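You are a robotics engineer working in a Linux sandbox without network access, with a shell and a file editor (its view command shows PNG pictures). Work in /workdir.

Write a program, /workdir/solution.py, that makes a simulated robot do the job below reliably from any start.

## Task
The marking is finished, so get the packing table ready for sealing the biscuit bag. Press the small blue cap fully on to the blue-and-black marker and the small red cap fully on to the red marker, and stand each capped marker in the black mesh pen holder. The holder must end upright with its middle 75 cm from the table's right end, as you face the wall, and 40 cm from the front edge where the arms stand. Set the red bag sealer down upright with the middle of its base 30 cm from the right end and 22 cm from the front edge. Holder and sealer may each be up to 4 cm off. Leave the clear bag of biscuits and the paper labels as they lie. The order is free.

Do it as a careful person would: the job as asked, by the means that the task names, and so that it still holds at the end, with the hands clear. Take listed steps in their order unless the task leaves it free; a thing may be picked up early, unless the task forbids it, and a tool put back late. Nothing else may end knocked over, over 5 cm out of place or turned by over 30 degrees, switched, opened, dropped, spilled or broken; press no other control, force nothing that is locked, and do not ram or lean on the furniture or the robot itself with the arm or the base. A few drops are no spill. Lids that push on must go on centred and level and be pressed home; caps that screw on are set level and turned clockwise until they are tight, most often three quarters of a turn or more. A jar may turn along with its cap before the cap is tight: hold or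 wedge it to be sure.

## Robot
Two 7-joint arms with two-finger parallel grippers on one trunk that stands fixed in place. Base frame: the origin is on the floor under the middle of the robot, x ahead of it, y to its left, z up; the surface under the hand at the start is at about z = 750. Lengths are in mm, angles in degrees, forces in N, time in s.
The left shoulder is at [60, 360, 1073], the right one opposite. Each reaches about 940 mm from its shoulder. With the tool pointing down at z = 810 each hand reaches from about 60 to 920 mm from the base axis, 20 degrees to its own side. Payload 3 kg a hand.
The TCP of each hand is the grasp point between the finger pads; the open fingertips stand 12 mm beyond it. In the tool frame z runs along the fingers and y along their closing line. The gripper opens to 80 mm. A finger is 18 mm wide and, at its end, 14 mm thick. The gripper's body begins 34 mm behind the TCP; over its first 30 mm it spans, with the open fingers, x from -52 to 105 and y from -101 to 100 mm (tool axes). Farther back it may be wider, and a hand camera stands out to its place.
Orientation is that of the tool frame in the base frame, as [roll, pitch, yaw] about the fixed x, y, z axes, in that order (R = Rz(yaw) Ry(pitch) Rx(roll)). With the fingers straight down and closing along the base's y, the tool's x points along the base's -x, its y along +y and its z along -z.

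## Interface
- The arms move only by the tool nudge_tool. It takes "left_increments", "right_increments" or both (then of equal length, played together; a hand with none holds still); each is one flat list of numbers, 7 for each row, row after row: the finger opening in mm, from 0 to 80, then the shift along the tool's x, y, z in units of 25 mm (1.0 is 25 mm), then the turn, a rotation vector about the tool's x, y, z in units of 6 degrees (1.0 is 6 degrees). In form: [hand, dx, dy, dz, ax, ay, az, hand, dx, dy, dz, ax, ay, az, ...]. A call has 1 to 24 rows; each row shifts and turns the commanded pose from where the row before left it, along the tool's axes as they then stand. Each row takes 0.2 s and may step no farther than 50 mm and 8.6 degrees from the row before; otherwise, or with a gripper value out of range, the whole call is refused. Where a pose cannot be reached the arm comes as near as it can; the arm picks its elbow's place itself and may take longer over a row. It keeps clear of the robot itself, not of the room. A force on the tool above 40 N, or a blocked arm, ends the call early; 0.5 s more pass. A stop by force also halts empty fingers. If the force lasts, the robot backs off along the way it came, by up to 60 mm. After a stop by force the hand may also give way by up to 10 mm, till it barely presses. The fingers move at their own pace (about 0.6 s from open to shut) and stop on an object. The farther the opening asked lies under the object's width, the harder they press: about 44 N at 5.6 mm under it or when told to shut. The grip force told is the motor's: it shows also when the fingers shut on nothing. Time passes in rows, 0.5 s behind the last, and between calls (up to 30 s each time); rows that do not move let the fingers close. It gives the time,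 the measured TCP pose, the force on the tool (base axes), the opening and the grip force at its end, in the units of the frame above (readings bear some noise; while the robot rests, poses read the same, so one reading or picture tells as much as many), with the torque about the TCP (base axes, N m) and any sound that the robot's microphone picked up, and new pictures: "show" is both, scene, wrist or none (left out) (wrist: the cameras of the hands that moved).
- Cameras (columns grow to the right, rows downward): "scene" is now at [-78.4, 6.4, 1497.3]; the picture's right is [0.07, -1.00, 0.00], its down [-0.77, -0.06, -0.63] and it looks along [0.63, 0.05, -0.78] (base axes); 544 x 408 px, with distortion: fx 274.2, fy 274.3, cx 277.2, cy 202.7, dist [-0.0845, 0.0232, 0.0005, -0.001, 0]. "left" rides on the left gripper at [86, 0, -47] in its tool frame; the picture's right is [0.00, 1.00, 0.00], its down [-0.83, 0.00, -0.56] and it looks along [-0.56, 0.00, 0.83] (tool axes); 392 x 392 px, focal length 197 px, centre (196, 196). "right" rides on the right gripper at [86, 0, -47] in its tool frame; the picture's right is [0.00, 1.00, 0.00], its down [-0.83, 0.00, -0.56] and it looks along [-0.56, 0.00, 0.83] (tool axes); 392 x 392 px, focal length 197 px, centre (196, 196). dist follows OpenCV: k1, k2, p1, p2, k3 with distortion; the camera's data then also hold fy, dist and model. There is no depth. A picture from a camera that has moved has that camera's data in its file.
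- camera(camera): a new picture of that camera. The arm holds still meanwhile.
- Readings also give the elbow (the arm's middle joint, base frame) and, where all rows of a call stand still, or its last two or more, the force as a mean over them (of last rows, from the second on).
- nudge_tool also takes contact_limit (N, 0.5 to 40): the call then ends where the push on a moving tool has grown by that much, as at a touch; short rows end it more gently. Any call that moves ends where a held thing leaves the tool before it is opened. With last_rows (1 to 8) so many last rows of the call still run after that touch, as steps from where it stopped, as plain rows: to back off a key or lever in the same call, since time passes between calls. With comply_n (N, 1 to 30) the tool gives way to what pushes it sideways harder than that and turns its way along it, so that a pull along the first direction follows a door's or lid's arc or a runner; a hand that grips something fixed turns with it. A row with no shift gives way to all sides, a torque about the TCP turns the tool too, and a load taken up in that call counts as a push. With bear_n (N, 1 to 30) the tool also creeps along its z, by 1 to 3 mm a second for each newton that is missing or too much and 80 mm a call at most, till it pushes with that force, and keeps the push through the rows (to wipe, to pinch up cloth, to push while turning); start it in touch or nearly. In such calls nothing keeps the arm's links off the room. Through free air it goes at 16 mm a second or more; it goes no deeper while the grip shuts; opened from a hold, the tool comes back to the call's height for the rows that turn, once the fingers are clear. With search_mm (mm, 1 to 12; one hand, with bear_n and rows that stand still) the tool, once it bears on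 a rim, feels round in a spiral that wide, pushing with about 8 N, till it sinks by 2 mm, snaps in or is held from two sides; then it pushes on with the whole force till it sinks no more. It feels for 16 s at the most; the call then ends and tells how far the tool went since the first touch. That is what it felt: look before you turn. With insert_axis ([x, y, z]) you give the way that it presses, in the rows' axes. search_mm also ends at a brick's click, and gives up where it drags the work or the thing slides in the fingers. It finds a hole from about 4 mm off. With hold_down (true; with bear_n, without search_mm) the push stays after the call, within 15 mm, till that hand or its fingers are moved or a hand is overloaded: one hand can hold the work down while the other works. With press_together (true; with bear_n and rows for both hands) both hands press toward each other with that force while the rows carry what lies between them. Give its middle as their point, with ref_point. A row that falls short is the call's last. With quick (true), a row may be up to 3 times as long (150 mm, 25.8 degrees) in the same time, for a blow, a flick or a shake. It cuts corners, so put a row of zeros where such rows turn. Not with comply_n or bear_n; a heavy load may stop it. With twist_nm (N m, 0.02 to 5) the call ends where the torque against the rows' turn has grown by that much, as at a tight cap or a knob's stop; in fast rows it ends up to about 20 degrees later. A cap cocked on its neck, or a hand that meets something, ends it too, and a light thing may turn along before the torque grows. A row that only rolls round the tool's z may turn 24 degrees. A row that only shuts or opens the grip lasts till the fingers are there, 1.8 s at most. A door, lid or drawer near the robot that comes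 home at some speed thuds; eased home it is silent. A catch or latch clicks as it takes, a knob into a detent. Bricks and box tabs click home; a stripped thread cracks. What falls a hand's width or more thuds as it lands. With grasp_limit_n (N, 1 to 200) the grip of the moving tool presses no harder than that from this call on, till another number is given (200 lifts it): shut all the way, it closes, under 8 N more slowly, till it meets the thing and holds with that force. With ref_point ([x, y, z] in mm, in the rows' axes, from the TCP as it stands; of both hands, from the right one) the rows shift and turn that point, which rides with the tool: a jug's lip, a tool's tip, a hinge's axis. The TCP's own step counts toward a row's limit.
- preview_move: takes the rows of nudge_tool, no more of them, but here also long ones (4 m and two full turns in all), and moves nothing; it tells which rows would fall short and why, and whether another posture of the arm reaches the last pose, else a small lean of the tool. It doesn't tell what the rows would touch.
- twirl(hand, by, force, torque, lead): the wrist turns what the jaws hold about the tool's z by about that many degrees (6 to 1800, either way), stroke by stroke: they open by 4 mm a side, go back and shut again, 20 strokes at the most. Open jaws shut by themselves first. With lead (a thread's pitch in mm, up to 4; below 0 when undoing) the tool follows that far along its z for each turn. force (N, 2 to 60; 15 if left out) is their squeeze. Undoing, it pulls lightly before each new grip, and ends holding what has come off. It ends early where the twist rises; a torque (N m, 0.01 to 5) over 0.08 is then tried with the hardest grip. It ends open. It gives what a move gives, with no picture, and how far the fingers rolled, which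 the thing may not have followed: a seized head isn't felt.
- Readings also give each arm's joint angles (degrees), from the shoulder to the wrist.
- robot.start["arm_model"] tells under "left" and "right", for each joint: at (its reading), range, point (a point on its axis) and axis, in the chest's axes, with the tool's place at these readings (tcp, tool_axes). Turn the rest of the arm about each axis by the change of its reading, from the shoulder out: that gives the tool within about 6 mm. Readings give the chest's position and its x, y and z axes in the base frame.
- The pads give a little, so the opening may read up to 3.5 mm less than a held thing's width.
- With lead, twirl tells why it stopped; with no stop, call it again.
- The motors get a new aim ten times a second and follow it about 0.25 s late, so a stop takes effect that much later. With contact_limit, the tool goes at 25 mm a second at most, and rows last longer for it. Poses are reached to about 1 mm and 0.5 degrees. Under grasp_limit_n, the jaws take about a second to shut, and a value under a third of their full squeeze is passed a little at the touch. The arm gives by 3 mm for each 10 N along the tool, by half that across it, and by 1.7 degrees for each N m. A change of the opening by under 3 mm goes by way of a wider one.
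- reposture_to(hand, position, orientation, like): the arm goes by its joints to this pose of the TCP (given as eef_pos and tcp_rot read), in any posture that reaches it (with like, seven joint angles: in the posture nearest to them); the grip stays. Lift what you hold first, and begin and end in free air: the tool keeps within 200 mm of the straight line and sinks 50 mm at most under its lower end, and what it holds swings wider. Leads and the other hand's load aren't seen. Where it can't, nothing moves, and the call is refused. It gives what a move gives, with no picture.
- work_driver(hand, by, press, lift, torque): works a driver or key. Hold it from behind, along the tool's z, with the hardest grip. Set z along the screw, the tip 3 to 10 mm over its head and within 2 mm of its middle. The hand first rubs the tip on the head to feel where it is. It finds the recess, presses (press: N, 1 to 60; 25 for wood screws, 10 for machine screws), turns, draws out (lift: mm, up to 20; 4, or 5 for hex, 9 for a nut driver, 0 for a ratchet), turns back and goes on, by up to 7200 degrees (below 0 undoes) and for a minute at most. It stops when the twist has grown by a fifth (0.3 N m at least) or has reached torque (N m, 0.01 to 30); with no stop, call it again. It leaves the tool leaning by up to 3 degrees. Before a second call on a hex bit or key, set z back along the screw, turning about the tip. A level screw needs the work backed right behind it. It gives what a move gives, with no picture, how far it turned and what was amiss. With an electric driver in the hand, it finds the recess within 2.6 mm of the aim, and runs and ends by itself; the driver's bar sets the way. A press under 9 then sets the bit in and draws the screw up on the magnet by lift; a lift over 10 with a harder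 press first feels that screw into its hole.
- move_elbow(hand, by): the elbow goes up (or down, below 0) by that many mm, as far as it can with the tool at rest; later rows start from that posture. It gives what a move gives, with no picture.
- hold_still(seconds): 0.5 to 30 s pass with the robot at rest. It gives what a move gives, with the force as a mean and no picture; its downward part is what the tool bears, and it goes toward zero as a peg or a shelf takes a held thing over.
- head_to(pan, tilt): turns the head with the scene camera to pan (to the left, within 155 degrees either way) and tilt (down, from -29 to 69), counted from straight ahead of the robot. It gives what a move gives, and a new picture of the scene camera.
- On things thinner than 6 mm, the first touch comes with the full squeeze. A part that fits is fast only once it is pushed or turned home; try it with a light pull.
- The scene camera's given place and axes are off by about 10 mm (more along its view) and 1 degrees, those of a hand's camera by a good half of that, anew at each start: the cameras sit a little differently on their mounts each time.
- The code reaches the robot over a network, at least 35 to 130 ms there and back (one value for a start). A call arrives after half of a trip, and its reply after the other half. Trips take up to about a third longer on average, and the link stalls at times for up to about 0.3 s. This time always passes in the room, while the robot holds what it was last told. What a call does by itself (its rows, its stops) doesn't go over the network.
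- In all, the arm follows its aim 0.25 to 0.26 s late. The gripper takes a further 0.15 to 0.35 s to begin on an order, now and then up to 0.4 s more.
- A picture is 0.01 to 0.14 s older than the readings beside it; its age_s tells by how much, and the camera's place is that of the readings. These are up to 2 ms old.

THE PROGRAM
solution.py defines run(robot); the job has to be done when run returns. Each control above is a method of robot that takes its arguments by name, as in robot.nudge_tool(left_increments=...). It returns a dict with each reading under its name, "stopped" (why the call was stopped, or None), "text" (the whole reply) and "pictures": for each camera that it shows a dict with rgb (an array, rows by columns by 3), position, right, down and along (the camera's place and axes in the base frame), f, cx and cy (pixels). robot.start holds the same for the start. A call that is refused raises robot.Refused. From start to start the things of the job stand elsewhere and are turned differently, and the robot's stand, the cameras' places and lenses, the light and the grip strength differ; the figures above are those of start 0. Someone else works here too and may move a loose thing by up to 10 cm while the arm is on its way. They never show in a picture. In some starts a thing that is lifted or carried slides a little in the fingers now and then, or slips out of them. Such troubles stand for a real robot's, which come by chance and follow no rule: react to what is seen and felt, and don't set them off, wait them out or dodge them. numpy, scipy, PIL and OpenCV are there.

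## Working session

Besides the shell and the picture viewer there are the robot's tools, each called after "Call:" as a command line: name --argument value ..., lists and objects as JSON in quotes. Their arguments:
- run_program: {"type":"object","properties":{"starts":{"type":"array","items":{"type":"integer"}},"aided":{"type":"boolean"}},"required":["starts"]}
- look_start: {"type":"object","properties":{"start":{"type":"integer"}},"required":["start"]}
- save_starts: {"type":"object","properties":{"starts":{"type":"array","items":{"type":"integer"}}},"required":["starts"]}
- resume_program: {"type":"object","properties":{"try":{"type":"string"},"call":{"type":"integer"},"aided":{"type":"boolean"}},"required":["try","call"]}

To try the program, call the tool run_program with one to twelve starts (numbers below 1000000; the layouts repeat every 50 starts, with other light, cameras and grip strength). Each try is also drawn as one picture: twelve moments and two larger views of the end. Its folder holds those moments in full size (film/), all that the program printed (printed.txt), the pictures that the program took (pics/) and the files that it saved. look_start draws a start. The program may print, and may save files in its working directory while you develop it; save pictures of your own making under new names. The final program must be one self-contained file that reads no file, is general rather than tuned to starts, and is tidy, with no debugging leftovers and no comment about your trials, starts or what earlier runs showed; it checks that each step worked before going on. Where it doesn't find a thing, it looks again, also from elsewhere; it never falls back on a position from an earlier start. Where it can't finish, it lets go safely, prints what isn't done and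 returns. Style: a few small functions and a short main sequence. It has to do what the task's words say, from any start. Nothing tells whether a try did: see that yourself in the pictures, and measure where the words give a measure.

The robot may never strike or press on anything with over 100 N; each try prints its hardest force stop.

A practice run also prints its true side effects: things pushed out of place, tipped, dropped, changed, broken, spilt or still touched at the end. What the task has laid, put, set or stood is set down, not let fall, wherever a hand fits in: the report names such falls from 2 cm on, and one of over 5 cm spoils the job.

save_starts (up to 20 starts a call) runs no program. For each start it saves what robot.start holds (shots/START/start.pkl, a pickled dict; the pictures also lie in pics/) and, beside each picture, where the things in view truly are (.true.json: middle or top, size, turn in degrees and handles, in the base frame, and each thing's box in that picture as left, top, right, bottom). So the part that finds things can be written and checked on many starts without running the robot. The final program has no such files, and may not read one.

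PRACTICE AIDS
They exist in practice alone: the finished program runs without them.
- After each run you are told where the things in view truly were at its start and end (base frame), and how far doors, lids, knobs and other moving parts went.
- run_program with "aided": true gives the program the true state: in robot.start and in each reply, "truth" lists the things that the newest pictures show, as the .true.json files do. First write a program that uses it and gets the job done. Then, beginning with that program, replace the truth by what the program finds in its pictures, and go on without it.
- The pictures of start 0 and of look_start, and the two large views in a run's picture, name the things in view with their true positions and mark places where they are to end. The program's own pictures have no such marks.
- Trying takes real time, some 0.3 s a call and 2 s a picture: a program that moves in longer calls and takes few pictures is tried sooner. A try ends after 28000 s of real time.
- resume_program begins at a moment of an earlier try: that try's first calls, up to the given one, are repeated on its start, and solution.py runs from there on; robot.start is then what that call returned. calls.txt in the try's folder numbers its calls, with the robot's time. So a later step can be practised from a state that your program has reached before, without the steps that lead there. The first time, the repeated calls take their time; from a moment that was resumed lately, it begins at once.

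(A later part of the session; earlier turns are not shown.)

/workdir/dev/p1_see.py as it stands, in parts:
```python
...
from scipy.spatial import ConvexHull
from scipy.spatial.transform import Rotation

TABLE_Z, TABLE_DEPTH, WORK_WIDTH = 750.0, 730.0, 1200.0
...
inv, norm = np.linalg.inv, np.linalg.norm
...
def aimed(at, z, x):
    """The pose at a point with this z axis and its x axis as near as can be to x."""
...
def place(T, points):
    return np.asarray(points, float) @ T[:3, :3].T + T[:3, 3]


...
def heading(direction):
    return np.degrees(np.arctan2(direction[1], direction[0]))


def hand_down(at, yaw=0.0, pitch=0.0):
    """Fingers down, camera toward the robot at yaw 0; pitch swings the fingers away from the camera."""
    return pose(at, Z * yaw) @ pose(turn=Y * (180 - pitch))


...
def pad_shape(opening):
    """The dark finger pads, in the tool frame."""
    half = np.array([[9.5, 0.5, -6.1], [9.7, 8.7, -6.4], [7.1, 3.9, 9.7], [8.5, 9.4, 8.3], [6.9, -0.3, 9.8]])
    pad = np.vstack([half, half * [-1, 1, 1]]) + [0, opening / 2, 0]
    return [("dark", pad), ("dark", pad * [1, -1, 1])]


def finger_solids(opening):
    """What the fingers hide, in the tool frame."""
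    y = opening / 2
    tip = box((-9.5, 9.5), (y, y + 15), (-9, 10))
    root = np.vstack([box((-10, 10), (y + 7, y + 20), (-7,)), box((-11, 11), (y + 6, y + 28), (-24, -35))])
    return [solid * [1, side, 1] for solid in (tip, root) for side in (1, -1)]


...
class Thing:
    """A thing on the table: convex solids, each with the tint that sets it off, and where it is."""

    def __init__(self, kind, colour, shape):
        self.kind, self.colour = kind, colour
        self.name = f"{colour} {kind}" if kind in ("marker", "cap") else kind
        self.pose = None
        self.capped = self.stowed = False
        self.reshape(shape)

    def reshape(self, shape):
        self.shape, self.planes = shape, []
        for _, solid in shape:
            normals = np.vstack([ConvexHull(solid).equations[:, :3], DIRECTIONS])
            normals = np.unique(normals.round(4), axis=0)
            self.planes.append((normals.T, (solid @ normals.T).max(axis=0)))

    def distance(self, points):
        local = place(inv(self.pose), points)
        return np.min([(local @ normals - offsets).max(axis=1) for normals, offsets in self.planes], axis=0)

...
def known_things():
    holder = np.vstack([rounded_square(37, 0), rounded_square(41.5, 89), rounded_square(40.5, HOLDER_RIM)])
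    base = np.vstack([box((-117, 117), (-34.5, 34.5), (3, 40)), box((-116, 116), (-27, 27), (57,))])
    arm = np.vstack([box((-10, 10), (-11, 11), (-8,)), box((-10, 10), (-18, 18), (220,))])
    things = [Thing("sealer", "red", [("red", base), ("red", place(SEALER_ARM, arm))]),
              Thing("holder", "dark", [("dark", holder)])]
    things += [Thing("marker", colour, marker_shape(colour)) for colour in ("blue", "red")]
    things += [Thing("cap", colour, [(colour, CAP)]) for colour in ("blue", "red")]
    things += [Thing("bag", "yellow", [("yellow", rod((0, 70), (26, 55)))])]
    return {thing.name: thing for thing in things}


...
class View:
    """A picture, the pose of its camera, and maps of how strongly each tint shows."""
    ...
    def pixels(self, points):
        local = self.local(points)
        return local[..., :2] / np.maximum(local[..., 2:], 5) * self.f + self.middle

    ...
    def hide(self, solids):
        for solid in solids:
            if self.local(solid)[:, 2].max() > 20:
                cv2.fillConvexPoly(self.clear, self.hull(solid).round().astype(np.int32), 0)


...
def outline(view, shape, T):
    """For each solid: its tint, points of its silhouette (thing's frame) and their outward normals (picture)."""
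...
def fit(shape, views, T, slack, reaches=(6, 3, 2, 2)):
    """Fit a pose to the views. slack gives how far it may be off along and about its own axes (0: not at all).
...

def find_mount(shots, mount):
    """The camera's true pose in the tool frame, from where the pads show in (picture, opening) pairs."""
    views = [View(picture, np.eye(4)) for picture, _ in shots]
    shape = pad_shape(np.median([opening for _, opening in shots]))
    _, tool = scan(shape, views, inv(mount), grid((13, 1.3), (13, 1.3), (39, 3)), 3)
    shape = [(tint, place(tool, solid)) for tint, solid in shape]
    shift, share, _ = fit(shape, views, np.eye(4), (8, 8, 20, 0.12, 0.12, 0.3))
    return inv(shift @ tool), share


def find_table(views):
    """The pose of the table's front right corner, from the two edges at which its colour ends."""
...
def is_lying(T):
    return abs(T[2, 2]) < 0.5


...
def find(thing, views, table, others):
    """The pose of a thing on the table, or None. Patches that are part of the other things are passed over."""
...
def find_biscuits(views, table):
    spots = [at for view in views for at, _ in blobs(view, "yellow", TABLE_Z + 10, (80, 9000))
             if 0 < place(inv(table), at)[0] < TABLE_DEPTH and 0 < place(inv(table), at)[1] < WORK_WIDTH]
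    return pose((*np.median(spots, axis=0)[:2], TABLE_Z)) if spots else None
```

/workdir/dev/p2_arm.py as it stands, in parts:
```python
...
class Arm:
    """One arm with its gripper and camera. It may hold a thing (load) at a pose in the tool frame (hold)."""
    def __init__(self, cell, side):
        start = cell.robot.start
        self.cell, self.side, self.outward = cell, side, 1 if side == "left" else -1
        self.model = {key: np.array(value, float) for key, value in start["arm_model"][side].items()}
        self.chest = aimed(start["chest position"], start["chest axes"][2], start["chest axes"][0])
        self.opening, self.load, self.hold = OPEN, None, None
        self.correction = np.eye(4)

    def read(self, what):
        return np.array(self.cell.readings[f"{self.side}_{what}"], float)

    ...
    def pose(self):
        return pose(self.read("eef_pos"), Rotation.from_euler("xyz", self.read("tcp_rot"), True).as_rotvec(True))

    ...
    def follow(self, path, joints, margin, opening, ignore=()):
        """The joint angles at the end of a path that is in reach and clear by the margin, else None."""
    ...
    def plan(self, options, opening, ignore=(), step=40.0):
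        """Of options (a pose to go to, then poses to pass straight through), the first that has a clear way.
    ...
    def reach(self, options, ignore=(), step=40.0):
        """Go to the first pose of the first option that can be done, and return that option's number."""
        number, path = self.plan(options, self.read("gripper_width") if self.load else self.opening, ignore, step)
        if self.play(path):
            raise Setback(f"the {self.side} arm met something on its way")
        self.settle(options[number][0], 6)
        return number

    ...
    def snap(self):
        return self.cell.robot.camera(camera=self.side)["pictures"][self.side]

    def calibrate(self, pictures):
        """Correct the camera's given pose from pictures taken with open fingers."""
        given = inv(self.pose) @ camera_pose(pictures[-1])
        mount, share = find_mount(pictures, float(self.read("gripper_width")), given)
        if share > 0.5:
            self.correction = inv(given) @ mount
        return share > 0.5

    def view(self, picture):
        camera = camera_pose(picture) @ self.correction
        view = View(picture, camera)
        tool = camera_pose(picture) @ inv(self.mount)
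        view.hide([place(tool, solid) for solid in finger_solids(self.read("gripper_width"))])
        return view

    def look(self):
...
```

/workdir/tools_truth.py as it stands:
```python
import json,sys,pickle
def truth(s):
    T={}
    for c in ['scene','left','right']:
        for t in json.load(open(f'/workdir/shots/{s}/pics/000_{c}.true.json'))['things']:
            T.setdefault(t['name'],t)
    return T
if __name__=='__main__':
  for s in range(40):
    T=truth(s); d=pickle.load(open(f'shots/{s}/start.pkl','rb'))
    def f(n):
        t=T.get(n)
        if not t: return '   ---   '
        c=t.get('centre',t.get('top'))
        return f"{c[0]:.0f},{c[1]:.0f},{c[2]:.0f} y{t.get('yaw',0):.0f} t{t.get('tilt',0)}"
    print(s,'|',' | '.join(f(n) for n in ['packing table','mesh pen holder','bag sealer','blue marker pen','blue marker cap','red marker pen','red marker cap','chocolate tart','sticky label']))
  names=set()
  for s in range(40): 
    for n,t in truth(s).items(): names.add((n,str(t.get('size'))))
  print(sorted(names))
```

```bash
cd /workdir; python - <<'E'
s=open('dev/p2_arm.py').read()
s=s.replace("""        self.correction = np.eye(4)
""","""        self.given = self.mount = inv(self.pose) @ camera_pose(start["pictures"][side])
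""")
i=s.index("    def calibrate(")
s=s[:i]+'''    def calibrate(self, pictures):
        """Find the camera's true place on the hand from pictures taken with open fingers."""
        mount, share = find_mount(pictures, float(self.read("gripper_width")), self.given)
        if share > 0.5:
            self.mount = mount

    def view(self, picture):
        tool = camera_pose(picture) @ inv(self.given)
        view = View(picture, tool @ self.mount)
        view.hide([place(tool, solid) for solid in finger_solids(self.read("gripper_width"))])
        return view

    def look(self):
        return self.view(self.snap())
'''
open('dev/p2_arm.py','w').write(s)
s=open('dev/p1_see.py').read()
s=s.replace('''def find_mount(shots, mount):
    """The camera's true pose in the tool frame, from where the pads show in (picture, opening) pairs."""
    views = [View(picture, np.eye(4)) for picture, _ in shots]
    shape = pad_shape(np.median([opening for _, opening in shots]))
''','''def camera_pose(picture):
    return aimed(picture["position"], picture["along"], picture["right"])


def find_mount(pictures, opening, mount):
    """The camera's true pose in the tool frame, from where the finger pads show, and how well they fit."""
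    views = [View(picture, np.eye(4)) for picture in pictures]
    shape = pad_shape(opening)
''')
s=s.replace("from scipy.spatial.transform","from scipy.spatial.distance import cdist\nfrom scipy.spatial.transform")
s=s.replace('''    def __init__(self, kind, colour, shape):
        self.kind, self.colour = kind, colour
''','''    def __init__(self, kind, colour, width, shape):
        self.kind, self.colour, self.width = kind, colour, width
''')
s=s.replace('''            self.planes.append((normals.T, (solid @ normals.T).max(axis=0)))
''','''            self.planes.append((normals.T, (solid @ normals.T).max(axis=0)))
        points = np.vstack([np.linspace(solid[:, None], solid, 13).reshape(-1, 3) for _, solid in shape])
        cell = max(6, norm(np.ptp(points, axis=0)) / 16)
        self.filling = points[np.unique((points / cell).round(), axis=0, return_index=True)[1]]
''')
s=s.replace('Thing("sealer", "red", [','Thing("sealer", "red", 36.5, [').replace('Thing("holder", "dark", [','Thing("holder", "dark", 2.3, [')
s=s.replace('Thing("marker", colour, marker','Thing("marker", colour, 8.4, marker').replace('Thing("cap", colour, [','Thing("cap", colour, 9.6, [').replace('Thing("bag", "yellow", [','Thing("bag", "yellow", 0, [')
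open('dev/p1_see.py','w').write(s)
E
cat > dev/x_survey.py <<'E'


class Cell:
    def __init__(self, robot):
        self.robot, self.readings = robot, robot.start
        self.things, self.table = known_things(), pose((400, -600, TABLE_Z))
        self.left, self.right = Arm(self, "left"), Arm(self, "right")

    def call(self, control, **arguments):
        self.readings = getattr(self.robot, control)(**arguments)
        return self.readings

    def obstacles(self):
        return [t for t in self.things.values() if t.pose is not None]

LOOKOUTS = {"left": [((470, 260, 1100), 0, -22), ((600, 100, 1110), -20, -12)],
            "right": [((470, -430, 1110), 0, -30), ((620, -270, 1130), 0, -12)]}

def run(robot):
    cell = Cell(robot)
    for arm in (cell.right, cell.left):
        for at, yaw, pitch in LOOKOUTS[arm.side]:
            g = hand_down(at, yaw, pitch)
            n, path = arm.plan([[g]], 80)
            q = arm.follow(path, arm.read("joint angles"), 0, 80)
            arm.reach([[g]])
            arm.snap()
            if robot.start['left_eef_pos'][0]==594.8: print(q, arm.read("joint angles"))
E
cat dev/p1_see.py dev/p2_arm.py dev/x_survey.py dev/tail.py > solution.py; python -c "
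import solution as S
for t in S.known_things().values(): print(t.name,len(t.filling))"
```

```text
sealer 143
holder 508
blue marker 81
red marker 81
blue cap 45
red cap 45
bag 311
```

Call:
run_program --starts '[0,2,5,9,12,16,27,37]' --aided true

```text
start 0: the program ran to its end; ended at 9 s after 8 calls; force stops 0; side effects: none; picture: runs/012_start0/film.png
truly, at the start (base frame, mm): mesh pen holder middle [735.0, 239.0, 796.0], turned -12.0 degrees; packing table top [740.0, 100.0, 750.0], turned -90.0 degrees; blue marker pen middle [455.0, 180.0, 755.0], turned -90.0 degrees; red marker pen middle [585.0, -150.0, 755.0], turned -90.0 degrees; bag sealer middle [777.0, -222.0, 789.0], turned 92.0 degrees; sealer arm middle [780.0, -292.0, 919.0], turned to 0.1 degrees (shut 0.0, open 70.0); blue marker cap middle [650.0, 200.0, 763.0], turned -90.0 degrees; sticky label middle [619.0, 287.0, 752.0], turned -59.0 degrees; backing paper middle [619.0, 287.0, 750.0], turned -59.0 degrees; pillow biscuit middle [590.0, 66.0, 767.0], turned 23.0 degrees; chocolate tart middle [604.0, 68.0, 756.0], turned -72.0 degrees; pillow biscuit middle [559.0, 71.0, 755.0], turned -69.0 degrees; pillow biscuit middle [577.0, 65.0, 755.0], turned 16.0 degrees; pillow biscuit middle [584.0, 44.0, 765.0], turned 32.0 degrees; pillow biscuit middle [582.0, 50.0, 755.0], turned 27.0 degrees; pillow biscuit middle [637.0, 54.0, 755.0], turned -52.0 degrees
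truly, at the end (base frame, mm): mesh pen holder middle [735.0, 239.0, 796.0], turned -12.0 degrees; packing table top [740.0, 100.0, 750.0], turned -90.0 degrees; blue marker pen middle [455.0, 180.0, 755.0], turned -90.0 degrees; red marker pen middle [585.0, -150.0, 755.0], turned -90.0 degrees; bag sealer middle [777.0, -222.0, 789.0], turned 92.0 degrees; sealer arm middle [780.0, -292.0, 919.0], turned to 0.1 degrees (shut 0.0, open 70.0); pillow biscuit middle [590.0, 66.0, 767.0], turned 23.0 degrees; pillow biscuit middle [584.0, 44.0, 765.0], turned 32.0 degrees; chocolate tart middle [610.0, 18.0, 766.0], turned -33.0 degrees; chocolate tart middle [604.0, 68.0, 756.0], turned -72.0 degrees; pillow biscuit middle [577.0, 65.0, 755.0], turned 16.0 degrees; pillow biscuit middle [559.0, 71.0, 755.0], turned -69.0 degrees; pillow biscuit middle [622.0, 45.0, 755.0], turned -2.0 degrees; pillow biscuit middle [637.0, 54.0, 755.0], turned -52.0 degrees; pillow biscuit middle [604.0, 40.0, 755.0], turned 20.0 degrees; pillow biscuit middle [584.0, 33.0, 755.0], turned -3.0 degrees
truly, parts that move: sealer arm turns from 0 (shut) to 70 (open) degrees: 0.1 at the start, 0.1 to 0.1 on the way, 0.1 at the end
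[ -3.4  -5.2  -4.1 116.3  -3.9  98.7  -6.9] [ -3.4  -5.5  -4.2 117.   -3.8  98.   -7.1]
[ 4.9  8.9  3.9 96.4  1.4 86.5  8.6] [ 4.9  9.7  3.7 95.4  1.  87.3  8.7]
[  8.8  -9.4   2.7 122.2   4.7  88.8  10.3] [  8.7  -9.5   2.8 122.3   4.5  88.6  10.6]
[16.6 15.5 10.1 90.6 -1.2 86.   6.9] [16.6 15.5 10.  90.7 -1.3 86.2  6.7]
calls 8 pics 4 cpu 1

start 2: the program ran to its end; ended at 8 s after 8 calls; force stops 0; side effects: none; picture: runs/012_start2/film.png
truly, at the start (base frame, mm): mesh pen holder middle [703.0, 298.0, 796.0], turned -77.0 degrees; packing table top [740.0, 50.0, 750.0], turned -90.0 degrees; blue marker pen middle [455.0, 130.0, 755.0], turned -90.0 degrees; red marker pen middle [585.0, -200.0, 755.0], turned -91.0 degrees; bag sealer middle [799.0, -219.0, 789.0], turned 49.0 degrees; sealer arm middle [753.0, -272.0, 919.0], turned to 0.1 degrees (shut 0.0, open 70.0); red marker cap middle [620.0, -150.0, 763.0], turned -90.0 degrees; pillow biscuit middle [594.0, -56.0, 755.0], turned -102.0 degrees; chocolate tart middle [610.0, -32.0, 766.0], turned -33.0 degrees; pillow biscuit middle [599.0, -36.0, 755.0], turned -68.0 degrees; pillow biscuit middle [584.0, -6.0, 765.0], turned 32.0 degrees; pillow biscuit middle [584.0, -17.0, 755.0], turned -3.0 degrees; pillow biscuit middle [634.0, -20.0, 755.0], turned -60.0 degrees; pillow biscuit middle [604.0, -10.0, 755.0], turned 20.0 degrees; pillow biscuit middle [622.0, -5.0, 755.0], turned -2.0 degrees; pillow biscuit middle [590.0, 16.0, 767.0], turned 23.0 degrees
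truly, at the end (base frame, mm): mesh pen holder middle [703.0, 298.0, 796.0], turned -77.0 degrees; packing table top [740.0, 50.0, 750.0], turned -90.0 degrees; blue marker pen middle [455.0, 130.0, 755.0], turned -90.0 degrees; red marker pen middle [585.0, -200.0, 755.0], turned -91.0 degrees; bag sealer middle [799.0, -219.0, 789.0], turned 49.0 degrees; sealer arm middle [753.0, -272.0, 919.0], turned to 0.1 degrees (shut 0.0, open 70.0); blue marker cap middle [650.0, 150.0, 763.0], turned -90.0 degrees; pillow biscuit middle [590.0, 16.0, 767.0], turned 23.0 degrees; pillow biscuit middle [584.0, -6.0, 765.0], turned 32.0 degrees; chocolate tart middle [604.0, 18.0, 756.0], turned -72.0 degrees; pillow biscuit middle [577.0, 15.0, 755.0], turned 16.0 degrees; pillow biscuit middle [559.0, 20.0, 755.0], turned -69.0 degrees; chocolate tart middle [610.0, -32.0, 766.0], turned -33.0 degrees; pillow biscuit middle [637.0, 4.0, 755.0], turned -52.0 degrees; pillow biscuit middle [622.0, -5.0, 755.0], turned -2.0 degrees; pillow biscuit middle [604.0, -10.0, 755.0], turned 20.0 degrees
truly, parts that move: sealer arm turns from 0 (shut) to 70 (open) degrees: 0.1 at the start, 0.1 to 0.1 on the way, 0.1 at the end
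calls 8 pics 4 cpu 1

start 5: the program ran to its end; ended at 8 s after 8 calls; force stops 0; side effects: none; picture: runs/012_start5/film.png
truly, at the start (base frame, mm): mesh pen holder middle [707.0, 379.0, 796.0], turned 123.0 degrees; packing table top [690.0, 100.0, 750.0], turned -90.0 degrees; blue marker pen middle [405.0, 180.0, 755.0], turned -90.0 degrees; red marker pen middle [535.0, -150.0, 755.0], turned -90.0 degrees; bag sealer middle [796.0, -241.0, 789.0], turned -15.0 degrees; sealer arm middle [728.0, -222.0, 919.0], turned to 0.1 degrees (shut 0.0, open 70.0); red marker cap middle [570.0, -100.0, 763.0], turned -90.0 degrees; sticky label middle [569.0, 287.0, 752.0], turned -59.0 degrees; backing paper middle [569.0, 287.0, 750.0], turned -59.0 degrees; chocolate tart middle [560.0, 18.0, 766.0], turned -33.0 degrees; pillow biscuit middle [544.0, -6.0, 755.0], turned -102.0 degrees; blue marker cap middle [600.0, 200.0, 763.0], turned -90.0 degrees; pillow biscuit middle [549.0, 14.0, 755.0], turned -68.0 degrees; pillow biscuit middle [564.0, 27.0, 755.0], turned 17.0 degrees; pillow biscuit middle [584.0, 30.0, 755.0], turned -60.0 degrees; pillow biscuit middle [534.0, 44.0, 765.0], turned 32.0 degrees
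truly, at the end (base frame, mm): mesh pen holder middle [707.0, 379.0, 796.0], turned 123.0 degrees; packing table top [690.0, 100.0, 750.0], turned -90.0 degrees; blue marker pen middle [405.0, 180.0, 755.0], turned -90.0 degrees; red marker pen middle [535.0, -150.0, 755.0], turned -90.0 degrees; bag sealer middle [796.0, -241.0, 789.0], turned -15.0 degrees; sealer arm middle [728.0, -222.0, 919.0], turned to 0.1 degrees (shut 0.0, open 70.0); pillow biscuit middle [540.0, 66.0, 767.0], turned 23.0 degrees; pillow biscuit middle [534.0, 44.0, 765.0], turned 32.0 degrees; chocolate tart middle [560.0, 18.0, 766.0], turned -33.0 degrees; chocolate tart middle [554.0, 68.0, 756.0], turned -72.0 degrees; pillow biscuit middle [587.0, 54.0, 755.0], turned -52.0 degrees; biscuit bag middle [607.0, 51.0, 755.0]; pillow biscuit middle [572.0, 45.0, 755.0], turned -2.0 degrees; blue marker cap middle [600.0, 200.0, 763.0], turned -90.0 degrees; pillow biscuit middle [584.0, 30.0, 755.0], turned -60.0 degrees; pillow biscuit middle [554.0, 40.0, 755.0], turned 20.0 degrees
truly, parts that move: sealer arm turns from 0 (shut) to 70 (open) degrees: 0.1 at the start, 0.1 to 0.1 on the way, 0.1 at the end
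calls 8 pics 4 cpu 1

start 9: the program ran to its end; ended at 7 s after 8 calls; force stops 0; side effects: none; picture: runs/012_start9/film.png
truly, at the start (base frame, mm): mesh pen holder middle [670.0, 146.0, 796.0], turned 164.0 degrees; packing table top [690.0, 50.0, 750.0], turned -90.0 degrees; blue marker pen middle [405.0, 130.0, 755.0], turned -90.0 degrees; red marker pen middle [535.0, -200.0, 755.0], turned -90.0 degrees; bag sealer middle [657.0, -326.0, 789.0], turned 160.0 degrees; blue marker cap middle [600.0, 150.0, 763.0], turned -90.0 degrees; sticky label middle [570.0, 237.0, 752.0], turned -59.0 degrees; backing paper middle [570.0, 237.0, 750.0], turned -59.0 degrees; sealer arm middle [723.0, -351.0, 919.0], turned to 0.1 degrees (shut 0.0, open 70.0); pillow biscuit middle [540.0, 16.0, 767.0], turned 23.0 degrees; sealer timer dial middle [537.0, -281.0, 780.0], turned to 77.1 degrees (shut 0.0, open 270.0); chocolate tart middle [554.0, 18.0, 756.0], turned -72.0 degrees; pillow biscuit middle [527.0, 15.0, 755.0], turned 16.0 degrees; pillow biscuit middle [534.0, -6.0, 765.0], turned 32.0 degrees; pillow biscuit middle [509.0, 21.0, 755.0], turned -69.0 degrees; pillow biscuit middle [587.0, 4.0, 755.0], turned -52.0 degrees
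truly, at the end (base frame, mm): mesh pen holder middle [670.0, 146.0, 796.0], turned 164.0 degrees; packing table top [690.0, 50.0, 750.0], turned -90.0 degrees; blue marker pen middle [405.0, 130.0, 755.0], turned -90.0 degrees; red marker pen middle [535.0, -200.0, 755.0], turned -90.0 degrees; bag sealer middle [657.0, -326.0, 789.0], turned 160.0 degrees; sealer arm middle [723.0, -351.0, 919.0], turned to 0.1 degrees (shut 0.0, open 70.0); blue marker cap middle [600.0, 150.0, 763.0], turned -90.0 degrees; pillow biscuit middle [540.0, 16.0, 767.0], turned 23.0 degrees; sealer timer dial middle [537.0, -281.0, 780.0], turned to 77.1 degrees (shut 0.0, open 270.0); chocolate tart middle [554.0, 18.0, 756.0], turned -72.0 degrees; pillow biscuit middle [534.0, -6.0, 765.0], turned 32.0 degrees; pillow biscuit middle [587.0, 4.0, 755.0], turned -52.0 degrees; biscuit bag middle [607.0, 1.0, 755.0]; chocolate tart middle [560.0, -32.0, 766.0], turned -33.0 degrees; pillow biscuit middle [572.0, -5.0, 755.0], turned -2.0 degrees; pillow biscuit middle [527.0, 15.0, 755.0], turned 16.0 degrees
truly, parts that move: sealer arm turns from 0 (shut) to 70 (open) degrees: 0.1 at the start, 0.1 to 0.1 on the way, 0.1 at the end; sealer timer dial turns from 0 (shut) to 270 (open) degrees: 77.1 at the start, 77.1 to 77.1 on the way, 77.1 at the end
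calls 8 pics 4 cpu 1

start 12: the program ran to its end; ended at 8 s after 9 calls; force stops 0; side effects: none; picture: runs/012_start12/film.png
truly, at the start (base frame, mm): mesh pen holder middle [730.0, 183.0, 796.0], turned 68.0 degrees; packing table top [740.0, 50.0, 750.0], turned -90.0 degrees; blue marker pen middle [455.0, 130.0, 755.0], turned -90.0 degrees; red marker pen middle [585.0, -200.0, 755.0], turned -90.0 degrees; bag sealer middle [721.0, -360.0, 789.0], turned -179.0 degrees; sealer arm middle [791.0, -359.0, 919.0], turned to 0.1 degrees (shut 0.0, open 70.0); red marker cap middle [620.0, -150.0, 763.0], turned -90.0 degrees; sealer timer dial middle [593.0, -362.0, 780.0], turned to 77.1 degrees (shut 0.0, open 270.0); pillow biscuit middle [594.0, -56.0, 755.0], turned -102.0 degrees; chocolate tart middle [610.0, -32.0, 766.0], turned -33.0 degrees; pillow biscuit middle [599.0, -36.0, 755.0], turned -68.0 degrees; pillow biscuit middle [584.0, -6.0, 765.0], turned 32.0 degrees; blue marker cap middle [650.0, 150.0, 763.0], turned -90.0 degrees; pillow biscuit middle [634.0, -20.0, 755.0], turned -60.0 degrees; pillow biscuit middle [584.0, -17.0, 755.0], turned -3.0 degrees; sticky label middle [620.0, 237.0, 752.0], turned -59.0 degrees
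truly, at the end (base frame, mm): mesh pen holder middle [730.0, 183.0, 796.0], turned 68.0 degrees; packing table top [740.0, 50.0, 750.0], turned -90.0 degrees; blue marker pen middle [455.0, 130.0, 755.0], turned -90.0 degrees; red marker pen middle [585.0, -200.0, 755.0], turned -90.0 degrees; bag sealer middle [721.0, -360.0, 789.0], turned -179.0 degrees; sealer arm middle [791.0, -359.0, 919.0], turned to 0.1 degrees (shut 0.0, open 70.0); pillow biscuit middle [590.0, 16.0, 767.0], turned 23.0 degrees; blue marker cap middle [650.0, 150.0, 763.0], turned -90.0 degrees; pillow biscuit middle [584.0, -6.0, 765.0], turned 32.0 degrees; chocolate tart middle [604.0, 18.0, 756.0], turned -72.0 degrees; sealer timer dial middle [593.0, -362.0, 780.0], turned to 77.1 degrees (shut 0.0, open 270.0); pillow biscuit middle [577.0, 15.0, 755.0], turned 16.0 degrees; pillow biscuit middle [559.0, 20.0, 755.0], turned -69.0 degrees; chocolate tart middle [610.0, -32.0, 766.0], turned -33.0 degrees; pillow biscuit middle [582.0, 0.0, 755.0], turned 27.0 degrees; pillow biscuit middle [637.0, 4.0, 755.0], turned -52.0 degrees
truly, parts that move: sealer arm turns from 0 (shut) to 70 (open) degrees: 0.1 at the start, 0.1 to 0.1 on the way, 0.1 at the end; sealer timer dial turns from 0 (shut) to 270 (open) degrees: 77.1 at the start, 77.1 to 77.1 on the way, 77.1 at the end
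calls 9 pics 4 cpu 1

start 16: the program ran to its end; ended at 9 s after 8 calls; force stops 0; side effects: none; picture: runs/012_start16/film.png
truly, at the start (base frame, mm): mesh pen holder middle [676.0, 265.0, 796.0], turned 175.0 degrees; packing table top [690.0, 50.0, 750.0], turned -90.0 degrees; blue marker pen middle [404.0, 128.0, 755.0], turned -87.0 degrees; red marker pen middle [535.0, -200.0, 755.0], turned -90.0 degrees; bag sealer middle [808.0, -167.0, 789.0], turned 6.0 degrees; sealer arm middle [738.0, -175.0, 919.0], turned to 0.1 degrees (shut 0.0, open 70.0); red marker cap middle [570.0, -150.0, 763.0], turned -90.0 degrees; sticky label middle [570.0, 237.0, 752.0], turned -59.0 degrees; backing paper middle [570.0, 237.0, 750.0], turned -59.0 degrees; blue marker cap middle [600.0, 150.0, 763.0], turned -90.0 degrees; chocolate tart middle [560.0, -32.0, 766.0], turned -32.0 degrees; pillow biscuit middle [544.0, -56.0, 755.0], turned -102.0 degrees; pillow biscuit middle [549.0, -36.0, 755.0], turned -67.0 degrees; pillow biscuit middle [534.0, -6.0, 765.0], turned 32.0 degrees; pillow biscuit middle [534.0, -17.0, 755.0], turned -3.0 degrees; pillow biscuit middle [584.0, -20.0, 755.0], turned -60.0 degrees
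truly, at the end (base frame, mm): mesh pen holder middle [676.0, 265.0, 796.0], turned 175.0 degrees; packing table top [690.0, 50.0, 750.0], turned -90.0 degrees; blue marker pen middle [404.0, 128.0, 755.0], turned -87.0 degrees; red marker pen middle [535.0, -200.0, 755.0], turned -90.0 degrees; bag sealer middle [808.0, -167.0, 789.0], turned 6.0 degrees; sealer arm middle [738.0, -175.0, 919.0], turned to 0.1 degrees (shut 0.0, open 70.0); blue marker cap middle [600.0, 150.0, 763.0], turned -90.0 degrees; pillow biscuit middle [540.0, 16.0, 767.0], turned 23.0 degrees; chocolate tart middle [554.0, 18.0, 756.0], turned -72.0 degrees; pillow biscuit middle [534.0, -6.0, 765.0], turned 32.0 degrees; pillow biscuit middle [587.0, 4.0, 755.0], turned -52.0 degrees; biscuit bag middle [607.0, 1.0, 755.0]; chocolate tart middle [560.0, -32.0, 766.0], turned -32.0 degrees; pillow biscuit middle [572.0, -5.0, 755.0], turned -2.0 degrees; pillow biscuit middle [527.0, 15.0, 755.0], turned 16.0 degrees; pillow biscuit middle [554.0, -10.0, 755.0], turned 20.0 degrees
truly, parts that move: sealer arm turns from 0 (shut) to 70 (open) degrees: 0.1 at the start, 0.1 to 0.1 on the way, 0.1 at the end
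calls 8 pics 4 cpu 1

start 27: the program ran to its end; ended at 8 s after 8 calls; force stops 0; side effects: none; picture: runs/012_start27/film.png
truly, at the start (base frame, mm): mesh pen holder middle [611.0, 333.0, 796.0], turned -154.0 degrees; packing table top [640.0, 100.0, 750.0], turned -90.0 degrees; blue marker pen middle [355.0, 180.0, 755.0], turned -90.0 degrees; red marker pen middle [485.0, -150.0, 755.0], turned -90.0 degrees; bag sealer middle [670.0, -178.0, 789.0], turned -60.0 degrees; sealer arm middle [635.0, -117.0, 920.0], turned to 0.1 degrees (shut 0.0, open 70.0); blue marker cap middle [550.0, 200.0, 763.0], turned -90.0 degrees; sticky label middle [519.0, 287.0, 752.0], turned -59.0 degrees; backing paper middle [519.0, 287.0, 750.0], turned -59.0 degrees; red marker cap middle [520.0, -100.0, 763.0], turned -90.0 degrees; pillow biscuit middle [490.0, 66.0, 767.0], turned 23.0 degrees; chocolate tart middle [504.0, 68.0, 756.0], turned -72.0 degrees; chocolate tart middle [510.0, 18.0, 766.0], turned -33.0 degrees; pillow biscuit middle [477.0, 65.0, 755.0], turned 16.0 degrees; pillow biscuit middle [459.0, 71.0, 755.0], turned -69.0 degrees; pillow biscuit middle [494.0, -6.0, 755.0], turned -102.0 degrees
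truly, at the end (base frame, mm): mesh pen holder middle [611.0, 333.0, 796.0], turned -154.0 degrees; packing table top [640.0, 100.0, 750.0], turned -90.0 degrees; blue marker pen middle [355.0, 180.0, 755.0], turned -90.0 degrees; red marker pen middle [485.0, -150.0, 755.0], turned -90.0 degrees; bag sealer middle [670.0, -178.0, 789.0], turned -60.0 degrees; sealer arm middle [635.0, -117.0, 920.0], turned to 0.1 degrees (shut 0.0, open 70.0); biscuit bag middle [557.0, 51.0, 755.0]; pillow biscuit middle [490.0, 66.0, 767.0], turned 23.0 degrees; pillow biscuit middle [537.0, 54.0, 755.0], turned -52.0 degrees; blue marker cap middle [550.0, 200.0, 763.0], turned -90.0 degrees; chocolate tart middle [510.0, 18.0, 766.0], turned -33.0 degrees; pillow biscuit middle [522.0, 45.0, 755.0], turned -2.0 degrees; pillow biscuit middle [534.0, 30.0, 755.0], turned -60.0 degrees; sealer timer dial middle [734.0, -289.0, 780.0], turned to 77.1 degrees (shut 0.0, open 270.0); chocolate tart middle [504.0, 68.0, 756.0], turned -72.0 degrees; pillow biscuit middle [484.0, 44.0, 765.0], turned 32.0 degrees
truly, parts that move: sealer arm turns from 0 (shut) to 70 (open) degrees: 0.1 at the start, 0.1 to 0.1 on the way, 0.1 at the end; sealer timer dial turns from 0 (shut) to 270 (open) degrees: 77.1 at the start, 77.1 to 77.1 on the way, 77.1 at the end
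calls 8 pics 4 cpu 1

start 37: the program ran to its end; ended at 7 s after 8 calls; force stops 0; side effects: none; picture: runs/012_start37/film.png
truly, at the start (base frame, mm): mesh pen holder middle [752.0, 341.0, 796.0], turned 93.0 degrees; packing table top [740.0, 50.0, 750.0], turned -90.0 degrees; blue marker pen middle [455.0, 130.0, 755.0], turned -90.0 degrees; red marker pen middle [585.0, -200.0, 755.0], turned -90.0 degrees; bag sealer middle [860.0, -197.0, 789.0], turned -57.0 degrees; sealer arm middle [822.0, -138.0, 919.0], turned to 0.1 degrees (shut 0.0, open 70.0); sticky label middle [620.0, 237.0, 752.0], turned -59.0 degrees; red marker cap middle [620.0, -150.0, 763.0], turned -90.0 degrees; blue marker cap middle [650.0, 150.0, 763.0], turned -90.0 degrees; pillow biscuit middle [594.0, -56.0, 755.0], turned -102.0 degrees; chocolate tart middle [610.0, -32.0, 766.0], turned -33.0 degrees; pillow biscuit middle [584.0, -6.0, 765.0], turned 32.0 degrees; pillow biscuit middle [584.0, -17.0, 755.0], turned -3.0 degrees; pillow biscuit middle [634.0, -20.0, 755.0], turned -60.0 degrees; pillow biscuit middle [604.0, -10.0, 755.0], turned 20.0 degrees; pillow biscuit middle [590.0, 16.0, 767.0], turned 23.0 degrees
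truly, at the end (base frame, mm): mesh pen holder middle [752.0, 341.0, 796.0], turned 93.0 degrees; packing table top [740.0, 50.0, 750.0], turned -90.0 degrees; blue marker pen middle [455.0, 130.0, 755.0], turned -90.0 degrees; red marker pen middle [585.0, -200.0, 755.0], turned -90.0 degrees; bag sealer middle [860.0, -197.0, 789.0], turned -57.0 degrees; sealer arm middle [822.0, -138.0, 919.0], turned to 0.1 degrees (shut 0.0, open 70.0); pillow biscuit middle [590.0, 16.0, 767.0], turned 23.0 degrees; blue marker cap middle [650.0, 150.0, 763.0], turned -90.0 degrees; pillow biscuit middle [584.0, -6.0, 765.0], turned 32.0 degrees; chocolate tart middle [604.0, 18.0, 756.0], turned -72.0 degrees; pillow biscuit middle [577.0, 15.0, 755.0], turned 16.0 degrees; pillow biscuit middle [559.0, 20.0, 755.0], turned -69.0 degrees; chocolate tart middle [610.0, -32.0, 766.0], turned -33.0 degrees; pillow biscuit middle [637.0, 4.0, 755.0], turned -52.0 degrees; pillow biscuit middle [622.0, -5.0, 755.0], turned -2.0 degrees; pillow biscuit middle [604.0, -10.0, 755.0], turned 20.0 degrees
truly, parts that move: sealer arm turns from 0 (shut) to 70 (open) degrees: 0.1 at the start, 0.1 to 0.1 on the way, 0.1 at the end
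calls 8 pics 4 cpu 1
```

```bash
cd /workdir
cat > dev/util.py <<'E'
import sys,pickle,glob,time,types,numpy as np,cv2
sys.path.insert(0,'/workdir')
from tools_truth import truth
np.set_printoptions(precision=1,suppress=True,linewidth=170)
def load(*parts):
    m=types.ModuleType('S'); src=''.join(open(f'/workdir/dev/{p}.py').read() for p in parts)
    open('/workdir/tmp/_S.py','w').write(src)
    exec(compile(src,'/workdir/tmp/_S.py','exec'),m.__dict__); return m
NAMES={'sealer':'bag sealer','holder':'mesh pen holder','blue marker':'blue marker pen','red marker':'red marker pen','blue cap':'blue marker cap','red cap':'red marker cap'}
def draw(S,view,pic,items,sc=2):
    im=cv2.resize((255*(pic['rgb']/255.)**.7).astype(np.uint8)[...,::-1],None,fx=sc,fy=sc,interpolation=cv2.INTER_CUBIC)
    for shape,T in items:
        for tint,pts,nr in S.outline(view,shape,T):
            for p in view.pixels(S.place(T,pts)): cv2.circle(im,tuple(int(v) for v in (p+.5)*sc),1,(0,255,0),-1)
    return im
def tile(ims,cols,out):
    h=max(i.shape[0] for i in ims); w=max(i.shape[1] for i in ims)
    W=np.zeros((h*((len(ims)+cols-1)//cols),w*cols,3),np.uint8)
    for k,i in enumerate(ims): W[h*(k//cols):h*(k//cols)+i.shape[0],w*(k%cols):w*(k%cols)+i.shape[1]]=i
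    cv2.imwrite(out,W)
E
cat > dev/t_survey.py <<'E'
from util import *
S=load('p1_see','p2_arm','x_survey')
for run in sorted(glob.glob(sys.argv[1])):
    start,log=pickle.load(open(run+'/log.pkl','rb')); s=int(run.split('start')[1])%50
    cell=S.Cell(types.SimpleNamespace(start=start))
    views=[];pics=[]
    for arm in (cell.right,cell.left):
        P=[start['pictures'][arm.side]]+[r['pictures'][arm.side] for n,k,r in log if n=='camera' and k['camera']==arm.side][:2]
        arm.calibrate(P); views+=[arm.view(p) for p in P]; pics+=P
    T=truth(s); corner=np.array(T['packing table']['top'])-[340,670,0]
    t0=time.time(); table=S.find_table(views)
    out=f"{s} table {table[:2,3]-corner[:2]} {S.heading(table[:2,0]):.0f} {time.time()-t0:.1f}s"
    found=[]
    for name,th in cell.things.items():
        if name=='bag':
            out+=f" bag {S.find_biscuits(views,table)[:2,3]-corner[:2]}"; continue
        th.pose=S.find(th,views,table,found)
        if th.pose is None: out+=f" | {name} NONE {th.dbg}"; continue
        found.append(th)
        c=T.get(NAMES[name])
        if c:
            e=th.pose[:2,3]-c['centre'][:2]
            y=S.heading(th.pose[:2,2] if 'marker' in name else th.pose[:2,0])-c['yaw']
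            y=(y+45)%90-45 if name=='holder' else (y+180)%360-180
            out+=f" | {name} {e} {y:.0f} {th.dbg[0]},{th.dbg[1]},{th.dbg[2]}{' LY' if 'cap' in name and S.is_lying(th.pose) else ''}"
    print(out,f'{time.time()-t0:.1f}s')
    tile([draw(S,v,p,[(t.shape,t.pose) for t in found],1.6) for v,p in zip(views,pics)],3,f'tmp/sv{s}.png')
E
python dev/t_survey.py 'runs/012*'
```

```text
0 table [0. 2.] 0 2.0s | sealer [ 1.8 -0.6] 0 0.77,284,3 | holder [0.3 2.2] 0 0.9,190,3 | blue marker [-0.9  0.7] -90 1.0,214,1 | red marker [1.3 0.9] 90 0.68,218,2 | blue cap [-0.5  1.9] 90 1.0,36,3 bag [191.  618.2] 12.6s
12 table [0. 4.] 0 2.5s | sealer [1.5 1.9] 1 0.62,207,2 | holder [1.9 0.7] -1 0.84,224,5 | blue marker [ 0.4 -0.3] -90 1.0,221,2 | red marker [1.2 0.4] 90 0.75,228,3 | blue cap [-0.4  1. ] 90 0.93,62,5 | red cap [1.1 1.5] 90 0.97,73,5 bag [193.6 619.9] 13.5s
16 table [2. 4.] 0 2.8s | sealer [-0.   0.3] 0 0.69,205,3 | holder [4.4 0.6] -0 0.9,208,4 | blue marker [ 2.2 -0.5] -89 0.92,234,2 | red marker [ 0.3 -0.5] 90 0.68,187,2 | blue cap [0.1 2.6] 90 0.72,43,5 | red cap [2.8 1.5] 90 0.7,48,4 bag [193.3 620.7] 16.3s
2 table [0. 7.] 0 2.5s | sealer [ 1.6 -0.4] -0 0.75,325,3 | holder [ 1.9 -0.8] 1 0.93,195,4 | blue marker [-0.2 -1.3] -90 1.0,210,1 | red marker [3.  2.1] 91 0.75,231,3 | red cap [ 0.3 -0.1] 90 0.91,62,7 bag [193.5 616.7] 17.2s
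27 table [ 1. -1.] 0 3.2s | sealer [0.7 0.4] -0 0.7,299,3 | holder [2.5 0.4] -0 0.94,205,1 | blue marker [ 1.  -0.1] -90 1.0,168,3 | red marker [ 1.3 -0.3] 90 0.77,252,3 | blue cap [ 2.2 -0.1] 90 1.0,52,3 | red cap [ 2.  -0.1] 90 1.0,72,7 bag [197.7 616.7] 17.1s
37 table [0. 4.] 0 3.0s | sealer [0.5 2.9] -0 0.68,256,4 | holder [ 4.8 -0.9] 0 0.95,200,4 | blue marker [ 0.9 -0.9] -90 0.92,241,4 | red marker [1.7 0.5] 90 0.69,178,3 | blue cap [ 0.1 -0.4] 90 0.85,51,4 | red cap [0.6 0.7] 90 0.91,63,8 bag [194.3 607.3] 19.5s
5 table [-1.  5.] 0 2.6s | sealer [0.5 1. ] 0 0.65,187,2 | holder [ 2.9 -0.3] -0 0.82,161,2 | blue marker [ 0.2 -0.2] -90 1.0,202,3 | red marker [ 1.  -0.3] 89 0.73,245,2 | blue cap [-0.3 -0.1] 90 0.81,48,5 | red cap [0.4 0.9] 90 0.97,67,5 bag [194.3 611.1] 12.1s
9 table [2. 7.] 0 2.9s | sealer [2.2 1.2] -0 0.72,291,2 | holder [ 2.4 -1.7] -0 0.77,233,4 | blue marker [ 1.  -1.5] -90 0.82,209,3 | red marker [2.9 2.1] 90 0.67,169,5 | blue cap [ 1. -1.] 90 0.81,51,5 bag [194.8 615. ] 15.4s
```

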